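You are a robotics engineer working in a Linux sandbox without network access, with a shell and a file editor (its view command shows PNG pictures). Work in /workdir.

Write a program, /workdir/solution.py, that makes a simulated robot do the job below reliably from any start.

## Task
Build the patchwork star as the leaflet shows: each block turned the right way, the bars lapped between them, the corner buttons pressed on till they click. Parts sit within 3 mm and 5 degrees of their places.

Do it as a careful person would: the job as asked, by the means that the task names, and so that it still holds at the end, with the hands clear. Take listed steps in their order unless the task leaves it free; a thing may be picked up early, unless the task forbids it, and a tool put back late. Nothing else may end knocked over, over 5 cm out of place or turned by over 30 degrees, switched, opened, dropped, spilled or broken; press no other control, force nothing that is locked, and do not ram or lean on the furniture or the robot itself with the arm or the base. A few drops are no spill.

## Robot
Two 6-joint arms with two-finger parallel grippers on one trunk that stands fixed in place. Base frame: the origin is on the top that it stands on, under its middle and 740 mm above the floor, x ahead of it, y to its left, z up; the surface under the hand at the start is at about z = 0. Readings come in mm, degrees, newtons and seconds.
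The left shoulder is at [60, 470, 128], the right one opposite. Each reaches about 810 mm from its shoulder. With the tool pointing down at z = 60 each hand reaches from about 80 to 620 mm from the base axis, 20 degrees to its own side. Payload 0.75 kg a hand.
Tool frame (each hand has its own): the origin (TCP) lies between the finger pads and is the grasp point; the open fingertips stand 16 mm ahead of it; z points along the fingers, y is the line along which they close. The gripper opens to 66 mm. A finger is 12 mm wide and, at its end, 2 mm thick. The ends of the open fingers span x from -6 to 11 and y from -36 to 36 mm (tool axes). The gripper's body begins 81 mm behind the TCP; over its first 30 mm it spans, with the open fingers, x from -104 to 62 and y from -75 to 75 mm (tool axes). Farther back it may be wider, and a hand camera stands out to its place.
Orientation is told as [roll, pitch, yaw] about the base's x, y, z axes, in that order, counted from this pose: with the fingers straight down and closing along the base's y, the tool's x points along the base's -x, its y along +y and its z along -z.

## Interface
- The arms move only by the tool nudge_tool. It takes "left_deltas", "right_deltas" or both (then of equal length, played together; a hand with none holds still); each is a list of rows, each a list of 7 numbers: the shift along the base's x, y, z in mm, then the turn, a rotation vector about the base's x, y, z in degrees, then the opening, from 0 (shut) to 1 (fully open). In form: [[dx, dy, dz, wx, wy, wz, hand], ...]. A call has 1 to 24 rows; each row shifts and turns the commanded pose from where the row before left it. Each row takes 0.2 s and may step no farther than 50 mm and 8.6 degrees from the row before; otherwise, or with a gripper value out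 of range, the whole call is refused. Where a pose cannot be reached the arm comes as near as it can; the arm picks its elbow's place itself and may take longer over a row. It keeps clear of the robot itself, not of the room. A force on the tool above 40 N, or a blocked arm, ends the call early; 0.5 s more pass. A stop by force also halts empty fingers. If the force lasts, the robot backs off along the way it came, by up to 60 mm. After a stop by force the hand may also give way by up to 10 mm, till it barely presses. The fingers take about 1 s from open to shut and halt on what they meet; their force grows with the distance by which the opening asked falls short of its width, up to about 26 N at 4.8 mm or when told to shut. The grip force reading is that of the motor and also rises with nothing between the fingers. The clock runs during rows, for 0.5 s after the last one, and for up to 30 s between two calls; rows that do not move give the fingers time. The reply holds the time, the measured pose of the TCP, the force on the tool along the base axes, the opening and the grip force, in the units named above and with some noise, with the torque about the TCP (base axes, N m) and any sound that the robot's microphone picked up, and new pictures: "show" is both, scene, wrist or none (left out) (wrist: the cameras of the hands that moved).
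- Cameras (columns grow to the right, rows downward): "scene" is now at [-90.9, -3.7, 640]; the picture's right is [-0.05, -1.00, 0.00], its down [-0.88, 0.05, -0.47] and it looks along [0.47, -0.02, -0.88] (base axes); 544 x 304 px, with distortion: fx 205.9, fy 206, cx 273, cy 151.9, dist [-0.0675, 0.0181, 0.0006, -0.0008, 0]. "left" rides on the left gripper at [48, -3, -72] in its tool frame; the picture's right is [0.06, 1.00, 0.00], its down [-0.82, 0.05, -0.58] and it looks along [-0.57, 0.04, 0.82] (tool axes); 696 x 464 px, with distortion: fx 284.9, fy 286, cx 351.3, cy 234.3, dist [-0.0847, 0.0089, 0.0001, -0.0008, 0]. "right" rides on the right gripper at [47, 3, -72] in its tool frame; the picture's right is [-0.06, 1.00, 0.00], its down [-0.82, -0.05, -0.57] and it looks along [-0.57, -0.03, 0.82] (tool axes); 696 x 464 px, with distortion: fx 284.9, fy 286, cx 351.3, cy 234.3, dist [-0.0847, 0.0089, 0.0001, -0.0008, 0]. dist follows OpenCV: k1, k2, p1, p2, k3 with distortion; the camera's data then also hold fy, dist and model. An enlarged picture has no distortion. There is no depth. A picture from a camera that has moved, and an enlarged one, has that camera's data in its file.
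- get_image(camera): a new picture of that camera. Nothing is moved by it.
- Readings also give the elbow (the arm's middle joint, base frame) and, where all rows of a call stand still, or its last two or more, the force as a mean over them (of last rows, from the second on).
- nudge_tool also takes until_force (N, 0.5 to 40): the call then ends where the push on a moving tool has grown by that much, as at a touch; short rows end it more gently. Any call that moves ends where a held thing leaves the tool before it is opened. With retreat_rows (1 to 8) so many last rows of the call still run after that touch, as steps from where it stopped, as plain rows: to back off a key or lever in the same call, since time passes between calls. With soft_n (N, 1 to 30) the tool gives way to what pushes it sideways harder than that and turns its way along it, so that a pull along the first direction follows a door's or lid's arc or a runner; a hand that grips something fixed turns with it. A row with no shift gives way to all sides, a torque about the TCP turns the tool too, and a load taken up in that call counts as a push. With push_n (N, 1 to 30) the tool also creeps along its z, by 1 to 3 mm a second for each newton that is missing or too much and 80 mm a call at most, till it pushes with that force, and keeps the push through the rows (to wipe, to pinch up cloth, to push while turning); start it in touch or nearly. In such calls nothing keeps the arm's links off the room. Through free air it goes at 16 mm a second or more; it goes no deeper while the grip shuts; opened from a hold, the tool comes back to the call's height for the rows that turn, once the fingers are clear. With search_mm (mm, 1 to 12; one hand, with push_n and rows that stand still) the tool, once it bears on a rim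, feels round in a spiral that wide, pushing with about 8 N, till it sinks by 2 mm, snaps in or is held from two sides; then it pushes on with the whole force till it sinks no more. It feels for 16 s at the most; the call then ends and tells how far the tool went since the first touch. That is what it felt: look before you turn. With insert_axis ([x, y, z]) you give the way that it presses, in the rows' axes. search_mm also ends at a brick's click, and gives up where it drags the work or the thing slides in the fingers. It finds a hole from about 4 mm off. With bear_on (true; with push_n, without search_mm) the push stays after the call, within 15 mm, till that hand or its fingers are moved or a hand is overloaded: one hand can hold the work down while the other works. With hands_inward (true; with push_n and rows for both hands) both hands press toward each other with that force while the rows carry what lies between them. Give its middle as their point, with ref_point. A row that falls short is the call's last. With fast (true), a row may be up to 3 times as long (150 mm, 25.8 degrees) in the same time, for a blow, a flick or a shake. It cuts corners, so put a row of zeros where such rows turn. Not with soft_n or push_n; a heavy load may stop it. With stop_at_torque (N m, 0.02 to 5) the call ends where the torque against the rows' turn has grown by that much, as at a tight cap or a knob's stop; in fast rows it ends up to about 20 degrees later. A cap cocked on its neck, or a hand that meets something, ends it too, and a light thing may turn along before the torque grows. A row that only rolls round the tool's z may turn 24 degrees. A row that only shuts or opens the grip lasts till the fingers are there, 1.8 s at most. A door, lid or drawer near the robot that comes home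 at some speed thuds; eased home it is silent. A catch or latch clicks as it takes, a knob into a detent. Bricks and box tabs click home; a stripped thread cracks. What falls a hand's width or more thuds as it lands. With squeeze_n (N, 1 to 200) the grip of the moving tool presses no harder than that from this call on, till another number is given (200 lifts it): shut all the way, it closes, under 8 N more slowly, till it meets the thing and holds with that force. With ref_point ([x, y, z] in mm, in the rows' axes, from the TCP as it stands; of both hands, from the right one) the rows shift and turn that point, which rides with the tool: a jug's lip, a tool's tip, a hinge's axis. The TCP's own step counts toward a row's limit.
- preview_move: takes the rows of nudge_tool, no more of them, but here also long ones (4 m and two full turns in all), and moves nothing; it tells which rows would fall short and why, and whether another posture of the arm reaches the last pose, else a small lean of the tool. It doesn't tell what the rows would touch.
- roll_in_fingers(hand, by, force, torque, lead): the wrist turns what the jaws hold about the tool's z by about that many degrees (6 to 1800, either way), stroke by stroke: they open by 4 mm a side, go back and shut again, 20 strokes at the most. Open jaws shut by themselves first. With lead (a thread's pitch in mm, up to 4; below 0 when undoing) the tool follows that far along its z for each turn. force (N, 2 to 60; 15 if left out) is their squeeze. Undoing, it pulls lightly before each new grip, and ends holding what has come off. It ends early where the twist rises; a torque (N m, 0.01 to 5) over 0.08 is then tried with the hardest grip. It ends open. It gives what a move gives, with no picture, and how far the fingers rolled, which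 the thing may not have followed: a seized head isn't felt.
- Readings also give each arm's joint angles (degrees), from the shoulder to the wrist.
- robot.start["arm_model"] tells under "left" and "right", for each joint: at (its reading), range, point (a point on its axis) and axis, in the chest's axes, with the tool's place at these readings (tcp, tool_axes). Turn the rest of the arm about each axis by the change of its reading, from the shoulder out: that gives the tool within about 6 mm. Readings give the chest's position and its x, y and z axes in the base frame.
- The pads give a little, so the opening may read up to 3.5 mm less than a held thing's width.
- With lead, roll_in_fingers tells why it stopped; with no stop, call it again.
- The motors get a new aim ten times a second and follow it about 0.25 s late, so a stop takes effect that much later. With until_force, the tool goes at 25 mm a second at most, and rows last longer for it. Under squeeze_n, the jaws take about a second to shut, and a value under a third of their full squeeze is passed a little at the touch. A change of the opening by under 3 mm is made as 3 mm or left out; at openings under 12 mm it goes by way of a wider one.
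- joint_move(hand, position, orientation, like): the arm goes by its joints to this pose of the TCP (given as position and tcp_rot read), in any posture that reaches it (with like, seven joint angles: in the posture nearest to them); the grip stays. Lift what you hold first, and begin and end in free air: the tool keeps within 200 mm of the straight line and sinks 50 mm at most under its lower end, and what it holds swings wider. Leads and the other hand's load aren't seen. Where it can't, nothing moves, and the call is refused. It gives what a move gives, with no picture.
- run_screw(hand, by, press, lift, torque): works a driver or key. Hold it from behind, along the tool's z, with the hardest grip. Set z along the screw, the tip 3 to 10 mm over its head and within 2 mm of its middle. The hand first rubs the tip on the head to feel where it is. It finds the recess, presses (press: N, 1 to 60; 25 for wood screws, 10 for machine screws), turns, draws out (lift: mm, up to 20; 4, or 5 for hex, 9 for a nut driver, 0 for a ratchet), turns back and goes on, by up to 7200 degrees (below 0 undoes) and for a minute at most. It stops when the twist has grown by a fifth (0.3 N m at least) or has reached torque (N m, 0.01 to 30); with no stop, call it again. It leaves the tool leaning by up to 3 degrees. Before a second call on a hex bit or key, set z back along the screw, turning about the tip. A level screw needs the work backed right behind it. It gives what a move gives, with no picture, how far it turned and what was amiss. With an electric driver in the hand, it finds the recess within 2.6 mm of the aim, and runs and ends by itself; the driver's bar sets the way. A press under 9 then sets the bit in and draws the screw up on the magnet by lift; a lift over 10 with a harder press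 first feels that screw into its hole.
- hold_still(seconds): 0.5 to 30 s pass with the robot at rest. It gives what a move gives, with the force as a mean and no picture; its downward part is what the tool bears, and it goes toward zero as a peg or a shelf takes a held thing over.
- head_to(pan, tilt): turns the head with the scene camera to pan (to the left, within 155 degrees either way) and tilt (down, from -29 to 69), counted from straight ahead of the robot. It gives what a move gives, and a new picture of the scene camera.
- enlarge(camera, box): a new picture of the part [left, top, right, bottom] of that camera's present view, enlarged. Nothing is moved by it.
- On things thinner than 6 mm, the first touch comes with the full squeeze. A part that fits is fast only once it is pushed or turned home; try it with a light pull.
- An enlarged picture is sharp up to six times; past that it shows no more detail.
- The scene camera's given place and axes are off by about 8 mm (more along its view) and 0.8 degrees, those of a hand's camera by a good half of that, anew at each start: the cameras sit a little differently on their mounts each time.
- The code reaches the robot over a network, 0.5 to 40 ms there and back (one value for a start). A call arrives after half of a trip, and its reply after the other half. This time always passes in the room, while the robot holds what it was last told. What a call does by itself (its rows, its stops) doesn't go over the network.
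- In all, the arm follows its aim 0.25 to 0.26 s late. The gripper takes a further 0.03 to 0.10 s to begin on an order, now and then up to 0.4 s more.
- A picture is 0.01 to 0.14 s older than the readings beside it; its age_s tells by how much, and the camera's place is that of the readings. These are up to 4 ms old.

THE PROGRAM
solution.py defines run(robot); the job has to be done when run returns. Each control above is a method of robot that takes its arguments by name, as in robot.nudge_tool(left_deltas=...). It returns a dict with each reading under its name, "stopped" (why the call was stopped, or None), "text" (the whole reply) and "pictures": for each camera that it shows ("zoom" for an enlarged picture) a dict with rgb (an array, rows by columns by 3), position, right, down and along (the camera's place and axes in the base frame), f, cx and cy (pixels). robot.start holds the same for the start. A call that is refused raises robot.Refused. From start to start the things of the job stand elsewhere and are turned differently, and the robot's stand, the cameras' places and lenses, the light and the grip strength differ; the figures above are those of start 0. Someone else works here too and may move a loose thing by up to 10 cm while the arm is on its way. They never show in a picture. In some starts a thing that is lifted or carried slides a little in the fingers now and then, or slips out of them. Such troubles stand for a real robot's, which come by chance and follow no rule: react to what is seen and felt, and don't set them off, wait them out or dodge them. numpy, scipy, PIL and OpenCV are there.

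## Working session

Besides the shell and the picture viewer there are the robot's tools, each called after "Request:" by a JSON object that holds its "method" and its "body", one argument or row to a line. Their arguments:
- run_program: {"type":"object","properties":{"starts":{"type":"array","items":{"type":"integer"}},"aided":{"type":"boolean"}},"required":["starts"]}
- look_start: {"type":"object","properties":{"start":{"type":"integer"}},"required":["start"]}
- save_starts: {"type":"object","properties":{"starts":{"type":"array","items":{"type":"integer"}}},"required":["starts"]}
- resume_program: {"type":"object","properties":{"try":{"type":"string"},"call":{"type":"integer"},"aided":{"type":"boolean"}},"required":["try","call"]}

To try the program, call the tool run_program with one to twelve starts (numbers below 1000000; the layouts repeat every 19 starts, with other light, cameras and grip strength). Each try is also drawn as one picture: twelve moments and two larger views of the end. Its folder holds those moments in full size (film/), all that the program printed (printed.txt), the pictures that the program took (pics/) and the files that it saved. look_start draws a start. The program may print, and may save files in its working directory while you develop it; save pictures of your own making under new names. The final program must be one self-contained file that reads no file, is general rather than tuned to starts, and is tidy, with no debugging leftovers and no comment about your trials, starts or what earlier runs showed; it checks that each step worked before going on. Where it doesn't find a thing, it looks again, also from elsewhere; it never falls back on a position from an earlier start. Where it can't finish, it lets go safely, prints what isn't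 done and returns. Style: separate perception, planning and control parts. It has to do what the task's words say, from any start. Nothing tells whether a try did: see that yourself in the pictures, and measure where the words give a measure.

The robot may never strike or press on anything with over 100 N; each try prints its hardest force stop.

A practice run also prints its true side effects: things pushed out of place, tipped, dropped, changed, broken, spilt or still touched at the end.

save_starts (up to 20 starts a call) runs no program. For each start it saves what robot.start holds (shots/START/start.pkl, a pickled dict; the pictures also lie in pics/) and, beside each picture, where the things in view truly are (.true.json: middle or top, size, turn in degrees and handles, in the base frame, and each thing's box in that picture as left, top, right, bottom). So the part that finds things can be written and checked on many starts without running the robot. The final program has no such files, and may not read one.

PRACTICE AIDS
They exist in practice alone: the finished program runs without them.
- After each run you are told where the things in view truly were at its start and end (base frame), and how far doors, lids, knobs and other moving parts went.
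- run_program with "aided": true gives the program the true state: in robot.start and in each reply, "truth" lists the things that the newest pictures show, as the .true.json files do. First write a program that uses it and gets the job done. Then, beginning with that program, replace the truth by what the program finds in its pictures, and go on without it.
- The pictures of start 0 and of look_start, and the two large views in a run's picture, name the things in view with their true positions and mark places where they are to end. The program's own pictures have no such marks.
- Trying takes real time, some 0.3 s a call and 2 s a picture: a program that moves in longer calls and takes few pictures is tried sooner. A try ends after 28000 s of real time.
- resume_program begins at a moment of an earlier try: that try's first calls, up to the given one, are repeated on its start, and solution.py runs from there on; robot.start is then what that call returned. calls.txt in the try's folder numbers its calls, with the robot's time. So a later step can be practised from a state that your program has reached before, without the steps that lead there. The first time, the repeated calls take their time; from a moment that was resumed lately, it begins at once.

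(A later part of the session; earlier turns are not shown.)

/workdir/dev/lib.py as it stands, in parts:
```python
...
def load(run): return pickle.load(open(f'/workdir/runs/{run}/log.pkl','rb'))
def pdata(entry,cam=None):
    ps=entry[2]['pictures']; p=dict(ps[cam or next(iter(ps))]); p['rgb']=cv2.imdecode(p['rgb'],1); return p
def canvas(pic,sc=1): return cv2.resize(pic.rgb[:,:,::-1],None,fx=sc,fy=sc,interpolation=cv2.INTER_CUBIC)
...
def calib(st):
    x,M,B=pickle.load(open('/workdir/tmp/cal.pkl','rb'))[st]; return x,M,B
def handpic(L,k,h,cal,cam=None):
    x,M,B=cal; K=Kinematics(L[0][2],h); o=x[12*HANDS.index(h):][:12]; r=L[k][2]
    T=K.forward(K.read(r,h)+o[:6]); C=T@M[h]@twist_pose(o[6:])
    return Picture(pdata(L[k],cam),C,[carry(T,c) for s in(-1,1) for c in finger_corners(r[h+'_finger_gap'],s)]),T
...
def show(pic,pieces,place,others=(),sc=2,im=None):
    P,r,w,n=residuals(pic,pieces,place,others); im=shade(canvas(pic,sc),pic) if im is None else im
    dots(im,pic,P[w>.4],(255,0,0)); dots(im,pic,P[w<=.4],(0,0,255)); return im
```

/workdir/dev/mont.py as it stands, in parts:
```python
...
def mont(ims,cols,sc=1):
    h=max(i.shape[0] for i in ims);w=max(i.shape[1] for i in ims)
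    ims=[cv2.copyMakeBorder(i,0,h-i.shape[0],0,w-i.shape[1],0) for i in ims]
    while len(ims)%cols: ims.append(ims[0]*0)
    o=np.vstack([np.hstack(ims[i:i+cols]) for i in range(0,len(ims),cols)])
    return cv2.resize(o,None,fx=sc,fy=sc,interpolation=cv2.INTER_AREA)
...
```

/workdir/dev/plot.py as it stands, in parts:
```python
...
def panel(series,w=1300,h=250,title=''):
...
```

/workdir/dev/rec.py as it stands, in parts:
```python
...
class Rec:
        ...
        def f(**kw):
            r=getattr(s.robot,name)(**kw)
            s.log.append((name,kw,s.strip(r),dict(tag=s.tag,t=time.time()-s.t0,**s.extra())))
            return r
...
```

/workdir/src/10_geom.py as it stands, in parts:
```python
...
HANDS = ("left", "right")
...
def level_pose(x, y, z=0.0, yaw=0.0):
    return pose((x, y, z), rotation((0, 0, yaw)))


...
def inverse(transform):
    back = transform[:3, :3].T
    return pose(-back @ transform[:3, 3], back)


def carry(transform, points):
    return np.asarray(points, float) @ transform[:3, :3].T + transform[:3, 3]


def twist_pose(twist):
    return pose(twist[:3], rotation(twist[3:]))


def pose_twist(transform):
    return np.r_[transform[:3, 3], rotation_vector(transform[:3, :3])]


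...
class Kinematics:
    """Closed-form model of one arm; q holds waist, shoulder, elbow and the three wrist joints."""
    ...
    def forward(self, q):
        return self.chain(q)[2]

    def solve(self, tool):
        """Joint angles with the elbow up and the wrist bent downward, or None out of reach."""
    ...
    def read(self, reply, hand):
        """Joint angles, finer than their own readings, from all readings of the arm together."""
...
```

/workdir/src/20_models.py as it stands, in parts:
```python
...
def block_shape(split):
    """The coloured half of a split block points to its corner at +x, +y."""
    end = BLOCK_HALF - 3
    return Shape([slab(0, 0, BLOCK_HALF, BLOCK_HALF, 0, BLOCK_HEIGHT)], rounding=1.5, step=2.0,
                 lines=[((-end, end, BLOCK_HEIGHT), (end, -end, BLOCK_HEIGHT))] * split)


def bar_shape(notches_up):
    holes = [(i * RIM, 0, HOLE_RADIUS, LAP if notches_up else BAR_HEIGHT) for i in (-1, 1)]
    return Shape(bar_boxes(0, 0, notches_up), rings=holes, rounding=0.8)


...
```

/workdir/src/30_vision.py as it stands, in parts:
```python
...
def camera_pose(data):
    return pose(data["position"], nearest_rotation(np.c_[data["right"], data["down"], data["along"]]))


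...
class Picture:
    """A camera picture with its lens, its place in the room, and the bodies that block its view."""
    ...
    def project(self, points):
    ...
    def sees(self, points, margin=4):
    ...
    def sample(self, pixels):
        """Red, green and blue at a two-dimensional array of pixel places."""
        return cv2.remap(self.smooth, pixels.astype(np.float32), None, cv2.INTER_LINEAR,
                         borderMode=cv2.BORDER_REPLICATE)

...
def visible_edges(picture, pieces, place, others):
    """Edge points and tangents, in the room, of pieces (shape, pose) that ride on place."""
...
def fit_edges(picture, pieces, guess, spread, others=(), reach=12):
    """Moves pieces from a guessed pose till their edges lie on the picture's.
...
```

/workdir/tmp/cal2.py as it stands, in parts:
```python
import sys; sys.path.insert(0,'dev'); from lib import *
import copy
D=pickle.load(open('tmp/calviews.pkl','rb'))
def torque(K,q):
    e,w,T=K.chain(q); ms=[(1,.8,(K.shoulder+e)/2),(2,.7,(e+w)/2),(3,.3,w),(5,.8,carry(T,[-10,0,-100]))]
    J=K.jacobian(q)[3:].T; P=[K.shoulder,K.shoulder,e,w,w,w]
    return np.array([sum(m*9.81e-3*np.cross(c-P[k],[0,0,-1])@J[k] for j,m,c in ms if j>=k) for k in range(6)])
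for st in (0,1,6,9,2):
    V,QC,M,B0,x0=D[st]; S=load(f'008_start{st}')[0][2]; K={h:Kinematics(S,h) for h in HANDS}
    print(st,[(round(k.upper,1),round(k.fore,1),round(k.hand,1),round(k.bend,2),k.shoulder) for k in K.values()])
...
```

Request:
{"method": "run_program", "body": {
  "starts": [0,1,2],
  "aided": true
}}

```text
start 0: the program ran to its end; ended at 74 s after 68 calls; force stops 0; side effects: none; picture: runs/009_start0/film.png
truly, at the start (base frame, mm): patchwork board middle [385.0, -10.0, 25.0], turned -87.0 degrees; patchwork block middle [260.0, 187.0, 9.0], turned -130.0 degrees; patchwork block middle [399.0, 284.0, 9.0], turned -114.0 degrees; patchwork block middle [471.0, 419.0, 9.0], turned 131.0 degrees; patchwork block middle [183.0, 337.0, 9.0], turned -31.0 degrees; patchwork block middle [467.0, 180.0, 9.0], turned 177.0 degrees; patchwork block middle [309.0, 284.0, 9.0], turned -122.0 degrees; patchwork block middle [370.0, 194.0, 9.0], turned 164.0 degrees; patchwork block middle [346.0, 406.0, 9.0], turned -121.0 degrees; patchwork block middle [485.0, 265.0, 9.0], turned -19.0 degrees; light bar middle [319.0, -166.0, 14.0], turned 0.0 degrees; light bar middle [347.0, -210.0, 14.0], turned 1.0 degrees; light bar middle [326.0, -254.0, 14.0], turned -3.0 degrees; dark bar middle [367.0, -312.0, 14.0], turned -1.0 degrees; dark bar middle [453.0, -360.0, 14.0], turned 1.0 degrees; dark bar middle [338.0, -423.0, 14.0], turned 0.0 degrees
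truly, at the end (base frame, mm): patchwork board middle [385.0, -10.0, 25.0], turned -87.0 degrees; patchwork block middle [260.0, 187.0, 9.0], turned -130.0 degrees; patchwork block middle [399.0, 284.0, 9.0], turned -114.0 degrees; patchwork block middle [471.0, 419.0, 9.0], turned 131.0 degrees; patchwork block middle [183.0, 337.0, 9.0], turned -31.0 degrees; patchwork block middle [467.0, 180.0, 9.0], turned 177.0 degrees; patchwork block middle [309.0, 284.0, 9.0], turned -122.0 degrees; patchwork block middle [370.0, 194.0, 9.0], turned 164.0 degrees; patchwork block middle [346.0, 406.0, 9.0], turned -121.0 degrees; patchwork block middle [485.0, 265.0, 9.0], turned -19.0 degrees; light bar middle [319.0, -166.0, 14.0], turned 0.0 degrees; light bar middle [347.0, -210.0, 14.0], turned 1.0 degrees; light bar middle [326.0, -254.0, 14.0], turned -3.0 degrees; dark bar middle [367.0, -312.0, 14.0], turned -1.0 degrees; dark bar middle [453.0, -360.0, 14.0], turned 1.0 degrees; dark bar middle [338.0, -423.0, 14.0], turned 0.0 degrees
real time 130

start 1: the program ran to its end; ended at 74 s after 68 calls; force stops 0; side effects: none; picture: runs/009_start1/film.png
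truly, at the start (base frame, mm): patchwork board middle [345.0, 0.0, 25.0], turned -89.0 degrees; patchwork block middle [169.0, 199.0, 9.0], turned -73.0 degrees; patchwork block middle [332.0, 317.0, 9.0], turned -16.0 degrees; patchwork block middle [434.0, 421.0, 9.0], turned -78.0 degrees; patchwork block middle [228.0, 407.0, 9.0], turned 12.0 degrees; patchwork block middle [432.0, 175.0, 9.0], turned -179.0 degrees; patchwork block middle [178.0, 305.0, 9.0], turned -80.0 degrees; patchwork block middle [339.0, 219.0, 9.0], turned 35.0 degrees; patchwork block middle [307.0, 418.0, 9.0], turned -101.0 degrees; patchwork block middle [434.0, 315.0, 9.0], turned -4.0 degrees; light bar middle [283.0, -173.0, 14.0], turned 3.0 degrees; light bar middle [279.0, -223.0, 14.0], turned 0.0 degrees; light bar middle [315.0, -266.0, 14.0], turned -4.0 degrees; dark bar middle [301.0, -318.0, 14.0], turned 0.0 degrees; dark bar middle [230.0, -365.0, 14.0], turned -2.0 degrees; dark bar middle [321.0, -405.0, 14.0], turned 1.0 degrees
truly, at the end (base frame, mm): patchwork board middle [345.0, 0.0, 25.0], turned -89.0 degrees; patchwork block middle [169.0, 199.0, 9.0], turned -73.0 degrees; patchwork block middle [332.0, 317.0, 9.0], turned -16.0 degrees; patchwork block middle [434.0, 421.0, 9.0], turned -78.0 degrees; patchwork block middle [228.0, 407.0, 9.0], turned 12.0 degrees; patchwork block middle [432.0, 175.0, 9.0], turned -179.0 degrees; patchwork block middle [178.0, 305.0, 9.0], turned -80.0 degrees; patchwork block middle [339.0, 219.0, 9.0], turned 35.0 degrees; patchwork block middle [307.0, 418.0, 9.0], turned -101.0 degrees; patchwork block middle [434.0, 315.0, 9.0], turned -4.0 degrees; light bar middle [283.0, -173.0, 14.0], turned 3.0 degrees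; light bar middle [279.0, -223.0, 14.0], turned 0.0 degrees; light bar middle [315.0, -266.0, 14.0], turned -4.0 degrees; dark bar middle [301.0, -318.0, 14.0], turned 0.0 degrees; dark bar middle [230.0, -365.0, 14.0], turned -2.0 degrees; dark bar middle [321.0, -405.0, 14.0], turned 1.0 degrees
real time 131

start 2: the program ran to its end; ended at 75 s after 68 calls; force stops 0; side effects: none; picture: runs/009_start2/film.png
truly, at the start (base frame, mm): patchwork board middle [385.0, -10.0, 25.0], turned -89.0 degrees; patchwork block middle [286.0, 191.0, 9.0], turned -72.0 degrees; patchwork block middle [404.0, 282.0, 9.0], turned 5.0 degrees; patchwork block middle [487.0, 379.0, 9.0], turned -89.0 degrees; patchwork block middle [193.0, 305.0, 9.0], turned 5.0 degrees; patchwork block middle [500.0, 184.0, 9.0], turned -169.0 degrees; patchwork block middle [297.0, 313.0, 9.0], turned -78.0 degrees; patchwork block middle [423.0, 205.0, 9.0], turned -178.0 degrees; patchwork block middle [334.0, 411.0, 9.0], turned -100.0 degrees; patchwork block middle [500.0, 291.0, 9.0], turned -6.0 degrees; light bar middle [352.0, -173.0, 14.0], turned -2.0 degrees; light bar middle [392.0, -229.0, 14.0], turned 0.0 degrees; light bar middle [376.0, -269.0, 14.0], turned 3.0 degrees; dark bar middle [390.0, -314.0, 14.0], turned 0.0 degrees; dark bar middle [380.0, -354.0, 14.0], turned 0.0 degrees; dark bar middle [332.0, -399.0, 14.0], turned -1.0 degrees
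truly, at the end (base frame, mm): patchwork board middle [385.0, -10.0, 25.0], turned -89.0 degrees; patchwork block middle [286.0, 191.0, 9.0], turned -72.0 degrees; patchwork block middle [404.0, 282.0, 9.0], turned 5.0 degrees; patchwork block middle [487.0, 379.0, 9.0], turned -89.0 degrees; patchwork block middle [193.0, 305.0, 9.0], turned 5.0 degrees; patchwork block middle [500.0, 184.0, 9.0], turned -169.0 degrees; patchwork block middle [297.0, 313.0, 9.0], turned -78.0 degrees; patchwork block middle [423.0, 205.0, 9.0], turned -178.0 degrees; patchwork block middle [334.0, 411.0, 9.0], turned -100.0 degrees; patchwork block middle [500.0, 291.0, 9.0], turned -6.0 degrees; light bar middle [352.0, -173.0, 14.0], turned -2.0 degrees; light bar middle [392.0, -229.0, 14.0], turned 0.0 degrees; light bar middle [376.0, -269.0, 14.0], turned 3.0 degrees; dark bar middle [390.0, -314.0, 14.0], turned 0.0 degrees; dark bar middle [380.0, -354.0, 14.0], turned 0.0 degrees; dark bar middle [332.0, -399.0, 14.0], turned -1.0 degrees
real time 129
```

```bash
cd /workdir && cat > tmp/an6.py <<'E'
import sys; sys.path.insert(0,'dev'); from lib import *; from plot import panel
cols=[]; R={}
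for st in (0,1,2):
    L=load(f'009_start{st}'); cal=calib(st); x,M,B=cal; K=Kinematics(L[0][2],'right'); o=x[12:24]; rows=[]
    for k,l in enumerate(L):
        if k and l[2]['pictures']:
            pic,T=handpic(L,k,'right',cal); f=fit_edges(pic,[(BOARD,I4)],B,(5,5,5,2,2,2))
            Tt=B@inverse(f.place)@T; rows.append((l[3]['qc'][-1],K.read(l[2],'right'),K.solve(Tt)-o[:6],T[:3,3],Tt[:3,3]))
    qc,q,qt,p,pt=[np.array(v) for v in zip(*rows)]; R[st]=(qc,q,qt,p,pt)
    P=[panel([(qc[:,j]-qc[:,j].mean(),0,0),(q[:,j]-q[:,j].mean(),2,1),(qt[:,j]-qt[:,j].mean(),1,1)],w=600,h=170,title=f'start {st} joint {j}') for j in range(6)]
    P.append(panel([((pt-p)[:,i]-(pt-p)[:,i].mean(),i,1) for i in range(3)],w=600,h=170,title='true-read TCP'))
    cols.append(np.vstack(P))
cv2.imwrite('tmp/a.png',np.hstack(cols)); pickle.dump(R,open('tmp/ramp.pkl','wb'))
E
python3 tmp/an6.py
```

```text
(no output)
```

View /workdir/tmp/a.png

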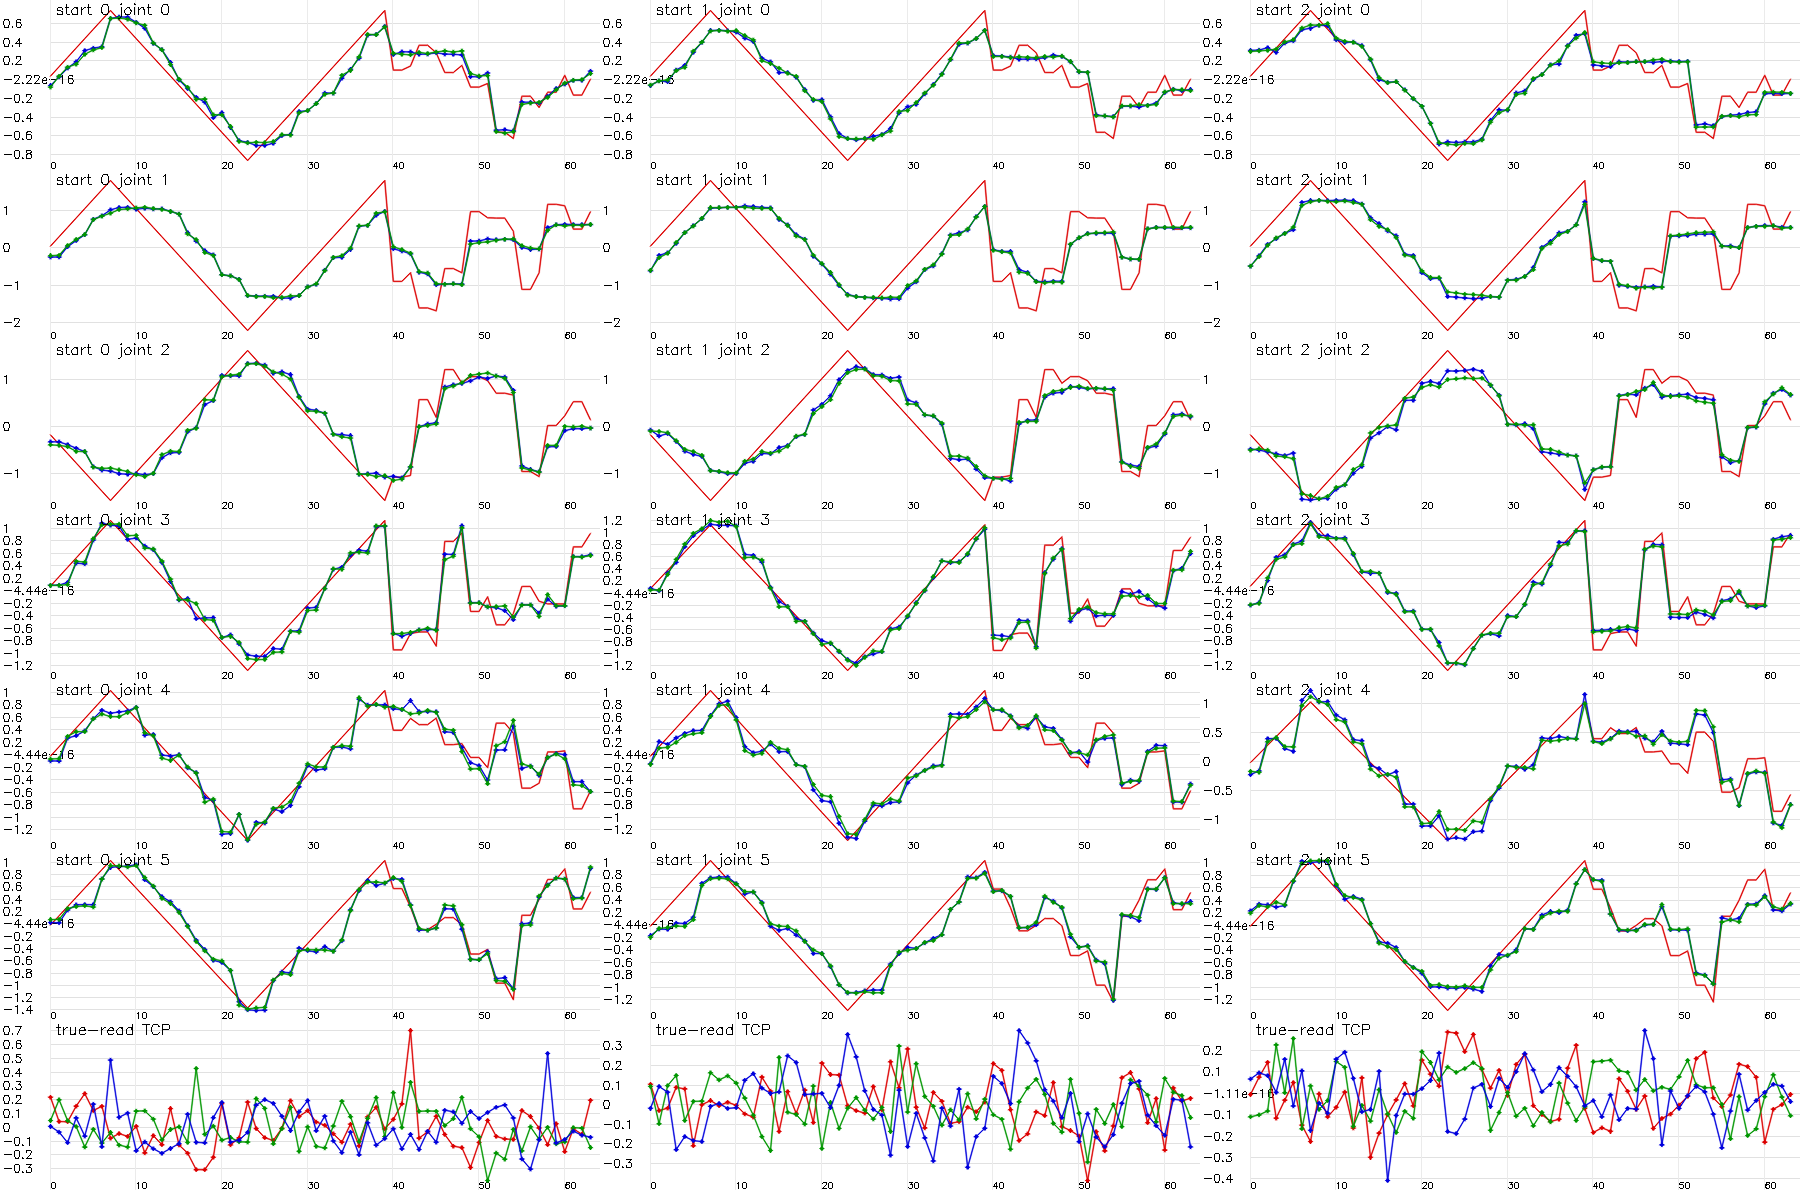

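```bash
cd /workdir && cat > tmp/cal3.py <<'E'
import sys; sys.path.insert(0,'dev'); from lib import *
exec(open('tmp/cal2.py').read().split("for st in")[0].split("import copy")[1])
out={}
for st in range(10):
    V,QC,M,B0,x0=D[st]; L=load(f'008_start{st}'); S=L[0][2]; K={h:Kinematics(S,h) for h in HANDS}
    G=[torque(K[v[0]],v[1]) for v in V]; tips={}
    for h in HANDS:
        ims=[pdata(L[v[4]]) for v in V if v[0]==h]; g=np.sort([cv2.GaussianBlur(p['rgb'].max(2),(0,0),.7) for p in ims],axis=0)[-2]
        pic=Picture(ims[0],M[h]@twist_pose(x0[12*HANDS.index(h)+6:][:6])); t=[]
        for s in(-1,1):
            u=pic.project(np.array([[8,s*33,16]]))[0].round().astype(int); w=g[u[1]-15:u[1]+16,u[0]-15:u[0]+16].astype(float); w=cv2.resize(w,None,fx=4,fy=4)
            ys,xs=np.nonzero(w<(np.percentile(w,5)+np.percentile(w,90))/2); i=np.argmax(-ys-s*xs); t.append((np.array([xs[i],ys[i]])+.5)/4-.5+u-15)
        tips[h]=(ims[0],np.array(t))
    for mode,sg in (('none',[1e-3]*12),('gain',[.5]*6+[1e-3]*6),('grav',[1e-3]*6+[.01,.1,.3,.7,.5,.3]),('both',[.5]*6+[.01,.1,.3,.7,.5,.3])):
        n=12
        def res(x):
            B=B0@level_pose(x[24],x[25],x[27],x[26]); r=[]
            for (h,q,P,Pc,k),g in zip(V,G):
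                i=HANDS.index(h); o=x[12*i:][:12]; e=x[28+n*i:][:n]; q=q+o[:6]+e[6:]*g+e[:6]*np.radians(q-[55,20,80,0,70,0])
                Q=carry(inverse(K[h].forward(q)@M[h]@twist_pose(o[6:]))@B,P); r.append(((Q[:,:2]/Q[:,2:]-Pc[:,:2]/Pc[:,2:])*285).ravel()/2)
            return np.r_[np.concatenate(r),x[:28]/np.array([3]*6+[4,4,7,.4,.4,.4]+[3]*6+[4,4,7,.4,.4,.4]+[10,10,2,.5]),(x[28:].reshape(2,-1)/sg).ravel()]
        x=least_squares(res,np.r_[x0,np.zeros(2*n)]).x
        for i,h in enumerate(HANDS):
            pic=Picture(tips[h][0],M[h]@twist_pose(x[12*i+6:][:6]))
            d=least_squares(lambda d:(pic.project(np.array([[8,-33,16],[8,33,16]])+d)-tips[h][1]).ravel(),np.zeros(3)).x
            out.setdefault(mode,[]).append([*d,2*res(x)[:-len(x)].std(),*x[24:28]])
for m,v in out.items(): v=np.array(v); print(m,'mean',v.mean(0),'std',v.std(0),'max',abs(v-v.mean(0)).max(0)[:3])
E
python3 tmp/cal3.py
```

```text
none mean [ 1.05 -0.05 -1.92  0.53  0.49  0.95 -0.17  0.17] std [0.35 0.57 1.08 0.28 2.53 4.29 0.42 0.32] max [0.83 1.79 2.6 ]
gain mean [ 1.01 -0.02 -1.13  0.42  1.65  0.58 -0.16  0.01] std [0.4  0.53 1.35 0.2  2.68 2.91 0.49 0.1 ] max [1.09 1.7  4.32]
grav mean [ 0.84 -0.01 -0.69  0.43  0.84  0.45 -0.12 -0.04] std [0.26 0.48 0.47 0.21 2.38 3.42 0.44 0.13] max [0.64 1.32 1.03]
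both mean [ 0.95 -0.01 -0.99  0.38  1.45  0.46 -0.13 -0.02] std [0.34 0.52 1.32 0.18 2.38 3.07 0.46 0.09] max [0.83 1.6  4.11]
```

```bash
cd /workdir && cat > tmp/col1.py <<'E'
import sys; sys.path.insert(0,'dev'); from lib import *
SH={'block':block_shape(0),'light':bar_shape(1),'dark':bar_shape(0)}
names=['yellow']+['red']*4+['teal']*4+['light']*3+['dark']*3
stats={}; ims=[]; errs={}
def add(st,cam,name,pic,P,white):
    P=P[pic.sees(P)]
    if len(P)<5: return
    c=np.log(np.median(pic.sample(pic.project(P)[None])[0],0)/white); stats.setdefault((cam,name),[]).append([c[0]-c[1],c[2]-c[1],c.mean(),st])
def grid(a,b,z): return np.array([(x,y,z) for x in np.linspace(-a,a,9) for y in np.linspace(-b,b,9)])
for st in range(10):
    L=load(f'008_start{st}'); cal=calib(st); tr=L[0][2]['truth']; B=cal[2]; B0=level_pose(*tr[0]['centre'][:2],0,tr[0]['yaw'])
    for k,l in enumerate(L):
        if not k or not l[2]['pictures']: continue
        tag=l[3]['tag']
        if isinstance(tag,tuple) and tag[0]=='hover': pic,T=handpic(L,k,tag[1],cal); cam='hand'; G=B@inverse(B0); G[2,3]=0
        elif tag=='scene' and l[0]=='enlarge':
            d=pdata(l); pic=Picture(d,camera_pose(d)); f=fit_edges(pic,[(BOARD,I4)],B0,(10,10,8,.8,.8,1)); pic.place=B0@inverse(f.place)@pic.place; cam='scene'; G=I4
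        else: continue
        P=np.array([(x,y,0) for x in range(100,480,8) for y in range(-500,500,8)],float); P=P[pic.sees(P)]; c=pic.sample(pic.project(P)[None])[0]; lc=np.log(c)
        white=np.median(c[np.ptp(lc,axis=1)<.2],0); stats.setdefault((cam,'white'),[]).append([np.log(white[0]/white[1]),np.log(white[2]/white[1]),np.log(white).mean(),st])
        add(st,cam,'board',pic,carry(G@B0,grid(90,90,12)),white)
        im=canvas(pic,1)
        for t,n in zip(tr[1:],names):
            sh=SH.get(n,SH['block']); g=G@level_pose(*t['centre'][:2],0,t['yaw'])
            if len(visible_edges(pic,[(sh,I4)],g,[])[0])<130 or (cam=='hand' and np.linalg.norm(g[:3,3]-pic.place[:3,3])>230): continue
            f=fit_edges(pic,[(sh,I4)],g,(4,4,2,1,1,2),reach=12 if cam=='hand' else 5); errs.setdefault((cam,n),[]).append([*pose_twist(inverse(g)@f.place),f.quality]); show(pic,[(sh,I4)],f.place,im=im)
            if n in SH: add(st,cam,n,pic,carry(f.place,grid(22,4,28)),white)
            else:
                for q in range(4):
                    Pq=carry(f.place@level_pose(0,0,0,90*q),grid(6,6,18)+[14,14,0]); 
                    if pic.sees(Pq).all():
                        c=np.log(np.median(pic.sample(pic.project(Pq)[None])[0],0)/white); add(st,cam,n+str(q) if n!='yellow' else n,pic,Pq,white)
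        if st in(1,5): ims.append(im)
for k in sorted(stats): v=np.array(stats[k])[:,:3]; print(k,len(v),'mean',v.mean(0),'min',v.min(0),'max',v.max(0))
for k in sorted(errs): v=np.array(errs[k]); print(k,len(v),np.median(v,0),v.std(0),v[:,6].min().round(2))
cv2.imwrite('tmp/a.png',mont(ims[:12],3,.9))
E
python3 tmp/col1.py
```

```text
('hand', 'board') 56 mean [nan nan nan] min [nan nan nan] max [nan nan nan]
('hand', 'dark') 44 mean [nan nan nan] min [nan nan nan] max [nan nan nan]
('hand', 'light') 54 mean [nan nan nan] min [nan nan nan] max [nan nan nan]
('hand', 'red0') 11 mean [ 0.43 -0.08 -0.03] min [ 0.22 -0.11 -0.16] max [ 0.56 -0.05  0.25]
('hand', 'red1') 10 mean [ 0.05 -0.12  0.31] min [ 0.02 -0.14  0.23] max [ 0.06 -0.11  0.49]
('hand', 'red2') 11 mean [ 0.48 -0.11 -0.16] min [ 0.21 -0.14 -0.35] max [ 0.73 -0.08  0.21]
('hand', 'red3') 11 mean [ 1.01 -0.05 -0.55] min [ 0.99 -0.06 -0.63] max [ 1.02 -0.04 -0.5 ]
('hand', 'teal0') 20 mean [-0.28 -0.04  0.01] min [-0.51 -0.12 -0.26] max [0.04 0.02 0.43]
('hand', 'teal1') 20 mean [ 0.05 -0.12  0.33] min [ 0.03 -0.13  0.15] max [ 0.06 -0.11  0.51]
('hand', 'teal2') 18 mean [-0.32 -0.04 -0.03] min [-0.55 -0.11 -0.31] max [0.   0.01 0.44]
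('hand', 'teal3') 18 mean [-0.84  0.02 -0.34] min [-0.88  0.01 -0.49] max [-0.78  0.03 -0.22]
('hand', 'white') 80 mean [nan nan nan] min [nan nan nan] max [nan nan nan]
('hand', 'yellow') 12 mean [ 0.22 -1.06 -0.06] min [ 0.22 -1.09 -0.12] max [ 0.23 -1.01  0.02]
('scene', 'board') 20 mean [ 0.11 -0.23  0.28] min [ 0.1  -0.25  0.2 ] max [ 0.12 -0.22  0.38]
('scene', 'dark') 50 mean [ 0.31 -0.26 -0.58] min [ 0.3  -0.29 -0.69] max [ 0.32 -0.24 -0.45]
('scene', 'light') 60 mean [ 0.18 -0.31  0.16] min [ 0.17 -0.32  0.03] max [ 0.18 -0.3   0.31]
('scene', 'red0') 37 mean [ 0.25 -0.1   0.18] min [ 0.11 -0.12 -1.02] max [ 0.44 -0.08  0.4 ]
('scene', 'red1') 37 mean [ 0.04 -0.11  0.38] min [-0.01 -0.13 -1.04] max [ 0.06 -0.04  0.61]
('scene', 'red2') 38 mean [ 0.23 -0.1   0.15] min [ 0.03 -0.12 -1.21] max [ 0.39 -0.02  0.47]
('scene', 'red3') 38 mean [ 0.83 -0.07 -0.39] min [-0.01 -0.09 -1.15] max [ 0.97  0.03 -0.23]
('scene', 'teal0') 39 mean [-0.14 -0.06  0.2 ] min [-0.32 -0.1  -0.84] max [-0.   -0.02  0.45]
('scene', 'teal1') 39 mean [ 0.04 -0.11  0.38] min [-0.01 -0.13 -1.03] max [ 0.05 -0.08  0.54]
('scene', 'teal2') 38 mean [-0.14 -0.06  0.22] min [-0.37 -0.1  -0.81] max [ 0.03 -0.03  0.5 ]
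('scene', 'teal3') 38 mean [-0.67  0.01 -0.21] min [-0.82 -0.01 -0.34] max [-0.53  0.03 -0.07]
('scene', 'white') 20 mean [ 0.02 -0.03  4.9 ] min [-0.06 -0.08  4.78] max [0.06 0.01 5.15]
('scene', 'yellow') 39 mean [ 0.2  -0.88  0.04] min [ 0.11 -0.98 -0.04] max [ 0.22 -0.71  0.16]
('hand', 'dark') 46 [ 2.01  0.56  1.17 -0.23  0.13  0.02  0.99] [3.14 0.86 1.4  0.43 0.3  0.32 0.04] 0.78
('hand', 'light') 59 [ 1.84  0.16  0.99 -0.08 -0.01  0.01  0.99] [2.36 0.72 1.59 0.37 0.29 0.48 0.02] 0.86
('hand', 'red') 11 [-1.17  0.71 -1.07  0.89  1.73 -0.34  0.97] [2.8  1.16 1.26 0.79 1.45 0.84 0.05] 0.84
('hand', 'teal') 20 [-0.96  1.05 -0.97 -0.12  1.13 -0.03  0.95] [1.97 3.26 1.4  0.94 0.84 0.47 0.07] 0.73
('hand', 'yellow') 4 [ 0.66  2.29 -0.08  0.45  0.97  0.27  0.96] [0.8  2.53 0.77 1.19 1.38 0.29 0.03] 0.91
('scene', 'dark') 51 [ 0.73 -0.79  0.05 -0.42 -0.09  0.1   0.97] [1.65 0.6  0.29 0.24 0.12 0.34 0.02] 0.87
('scene', 'light') 60 [ 0.25 -0.83  0.12 -0.67 -0.24 -0.03  0.96] [1.11 0.56 0.23 0.55 0.15 0.46 0.03] 0.87
('scene', 'red') 38 [-0.54  0.88 -0.89 -0.56 -0.68  0.01  0.98] [1.92 1.34 0.58 0.43 0.5  0.98 0.07] 0.6
('scene', 'teal') 39 [-0.7   0.32 -1.09 -0.21 -0.58 -0.11  0.96] [1.27 1.48 0.48 0.46 0.71 0.87 0.05] 0.83
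('scene', 'yellow') 10 [-0.47  0.57 -0.55  0.55  0.33  0.04  0.96] [0.88 0.95 0.6  0.49 0.84 0.97 0.09] 0.77
numpy/_core/fromnumeric.py:3860: RuntimeWarning: Mean of empty slice.
  return _methods._mean(a, axis=axis, dtype=dtype,
numpy/_core/_methods.py:136: RuntimeWarning: invalid value encountered in divide
  ret = um.true_divide(
```

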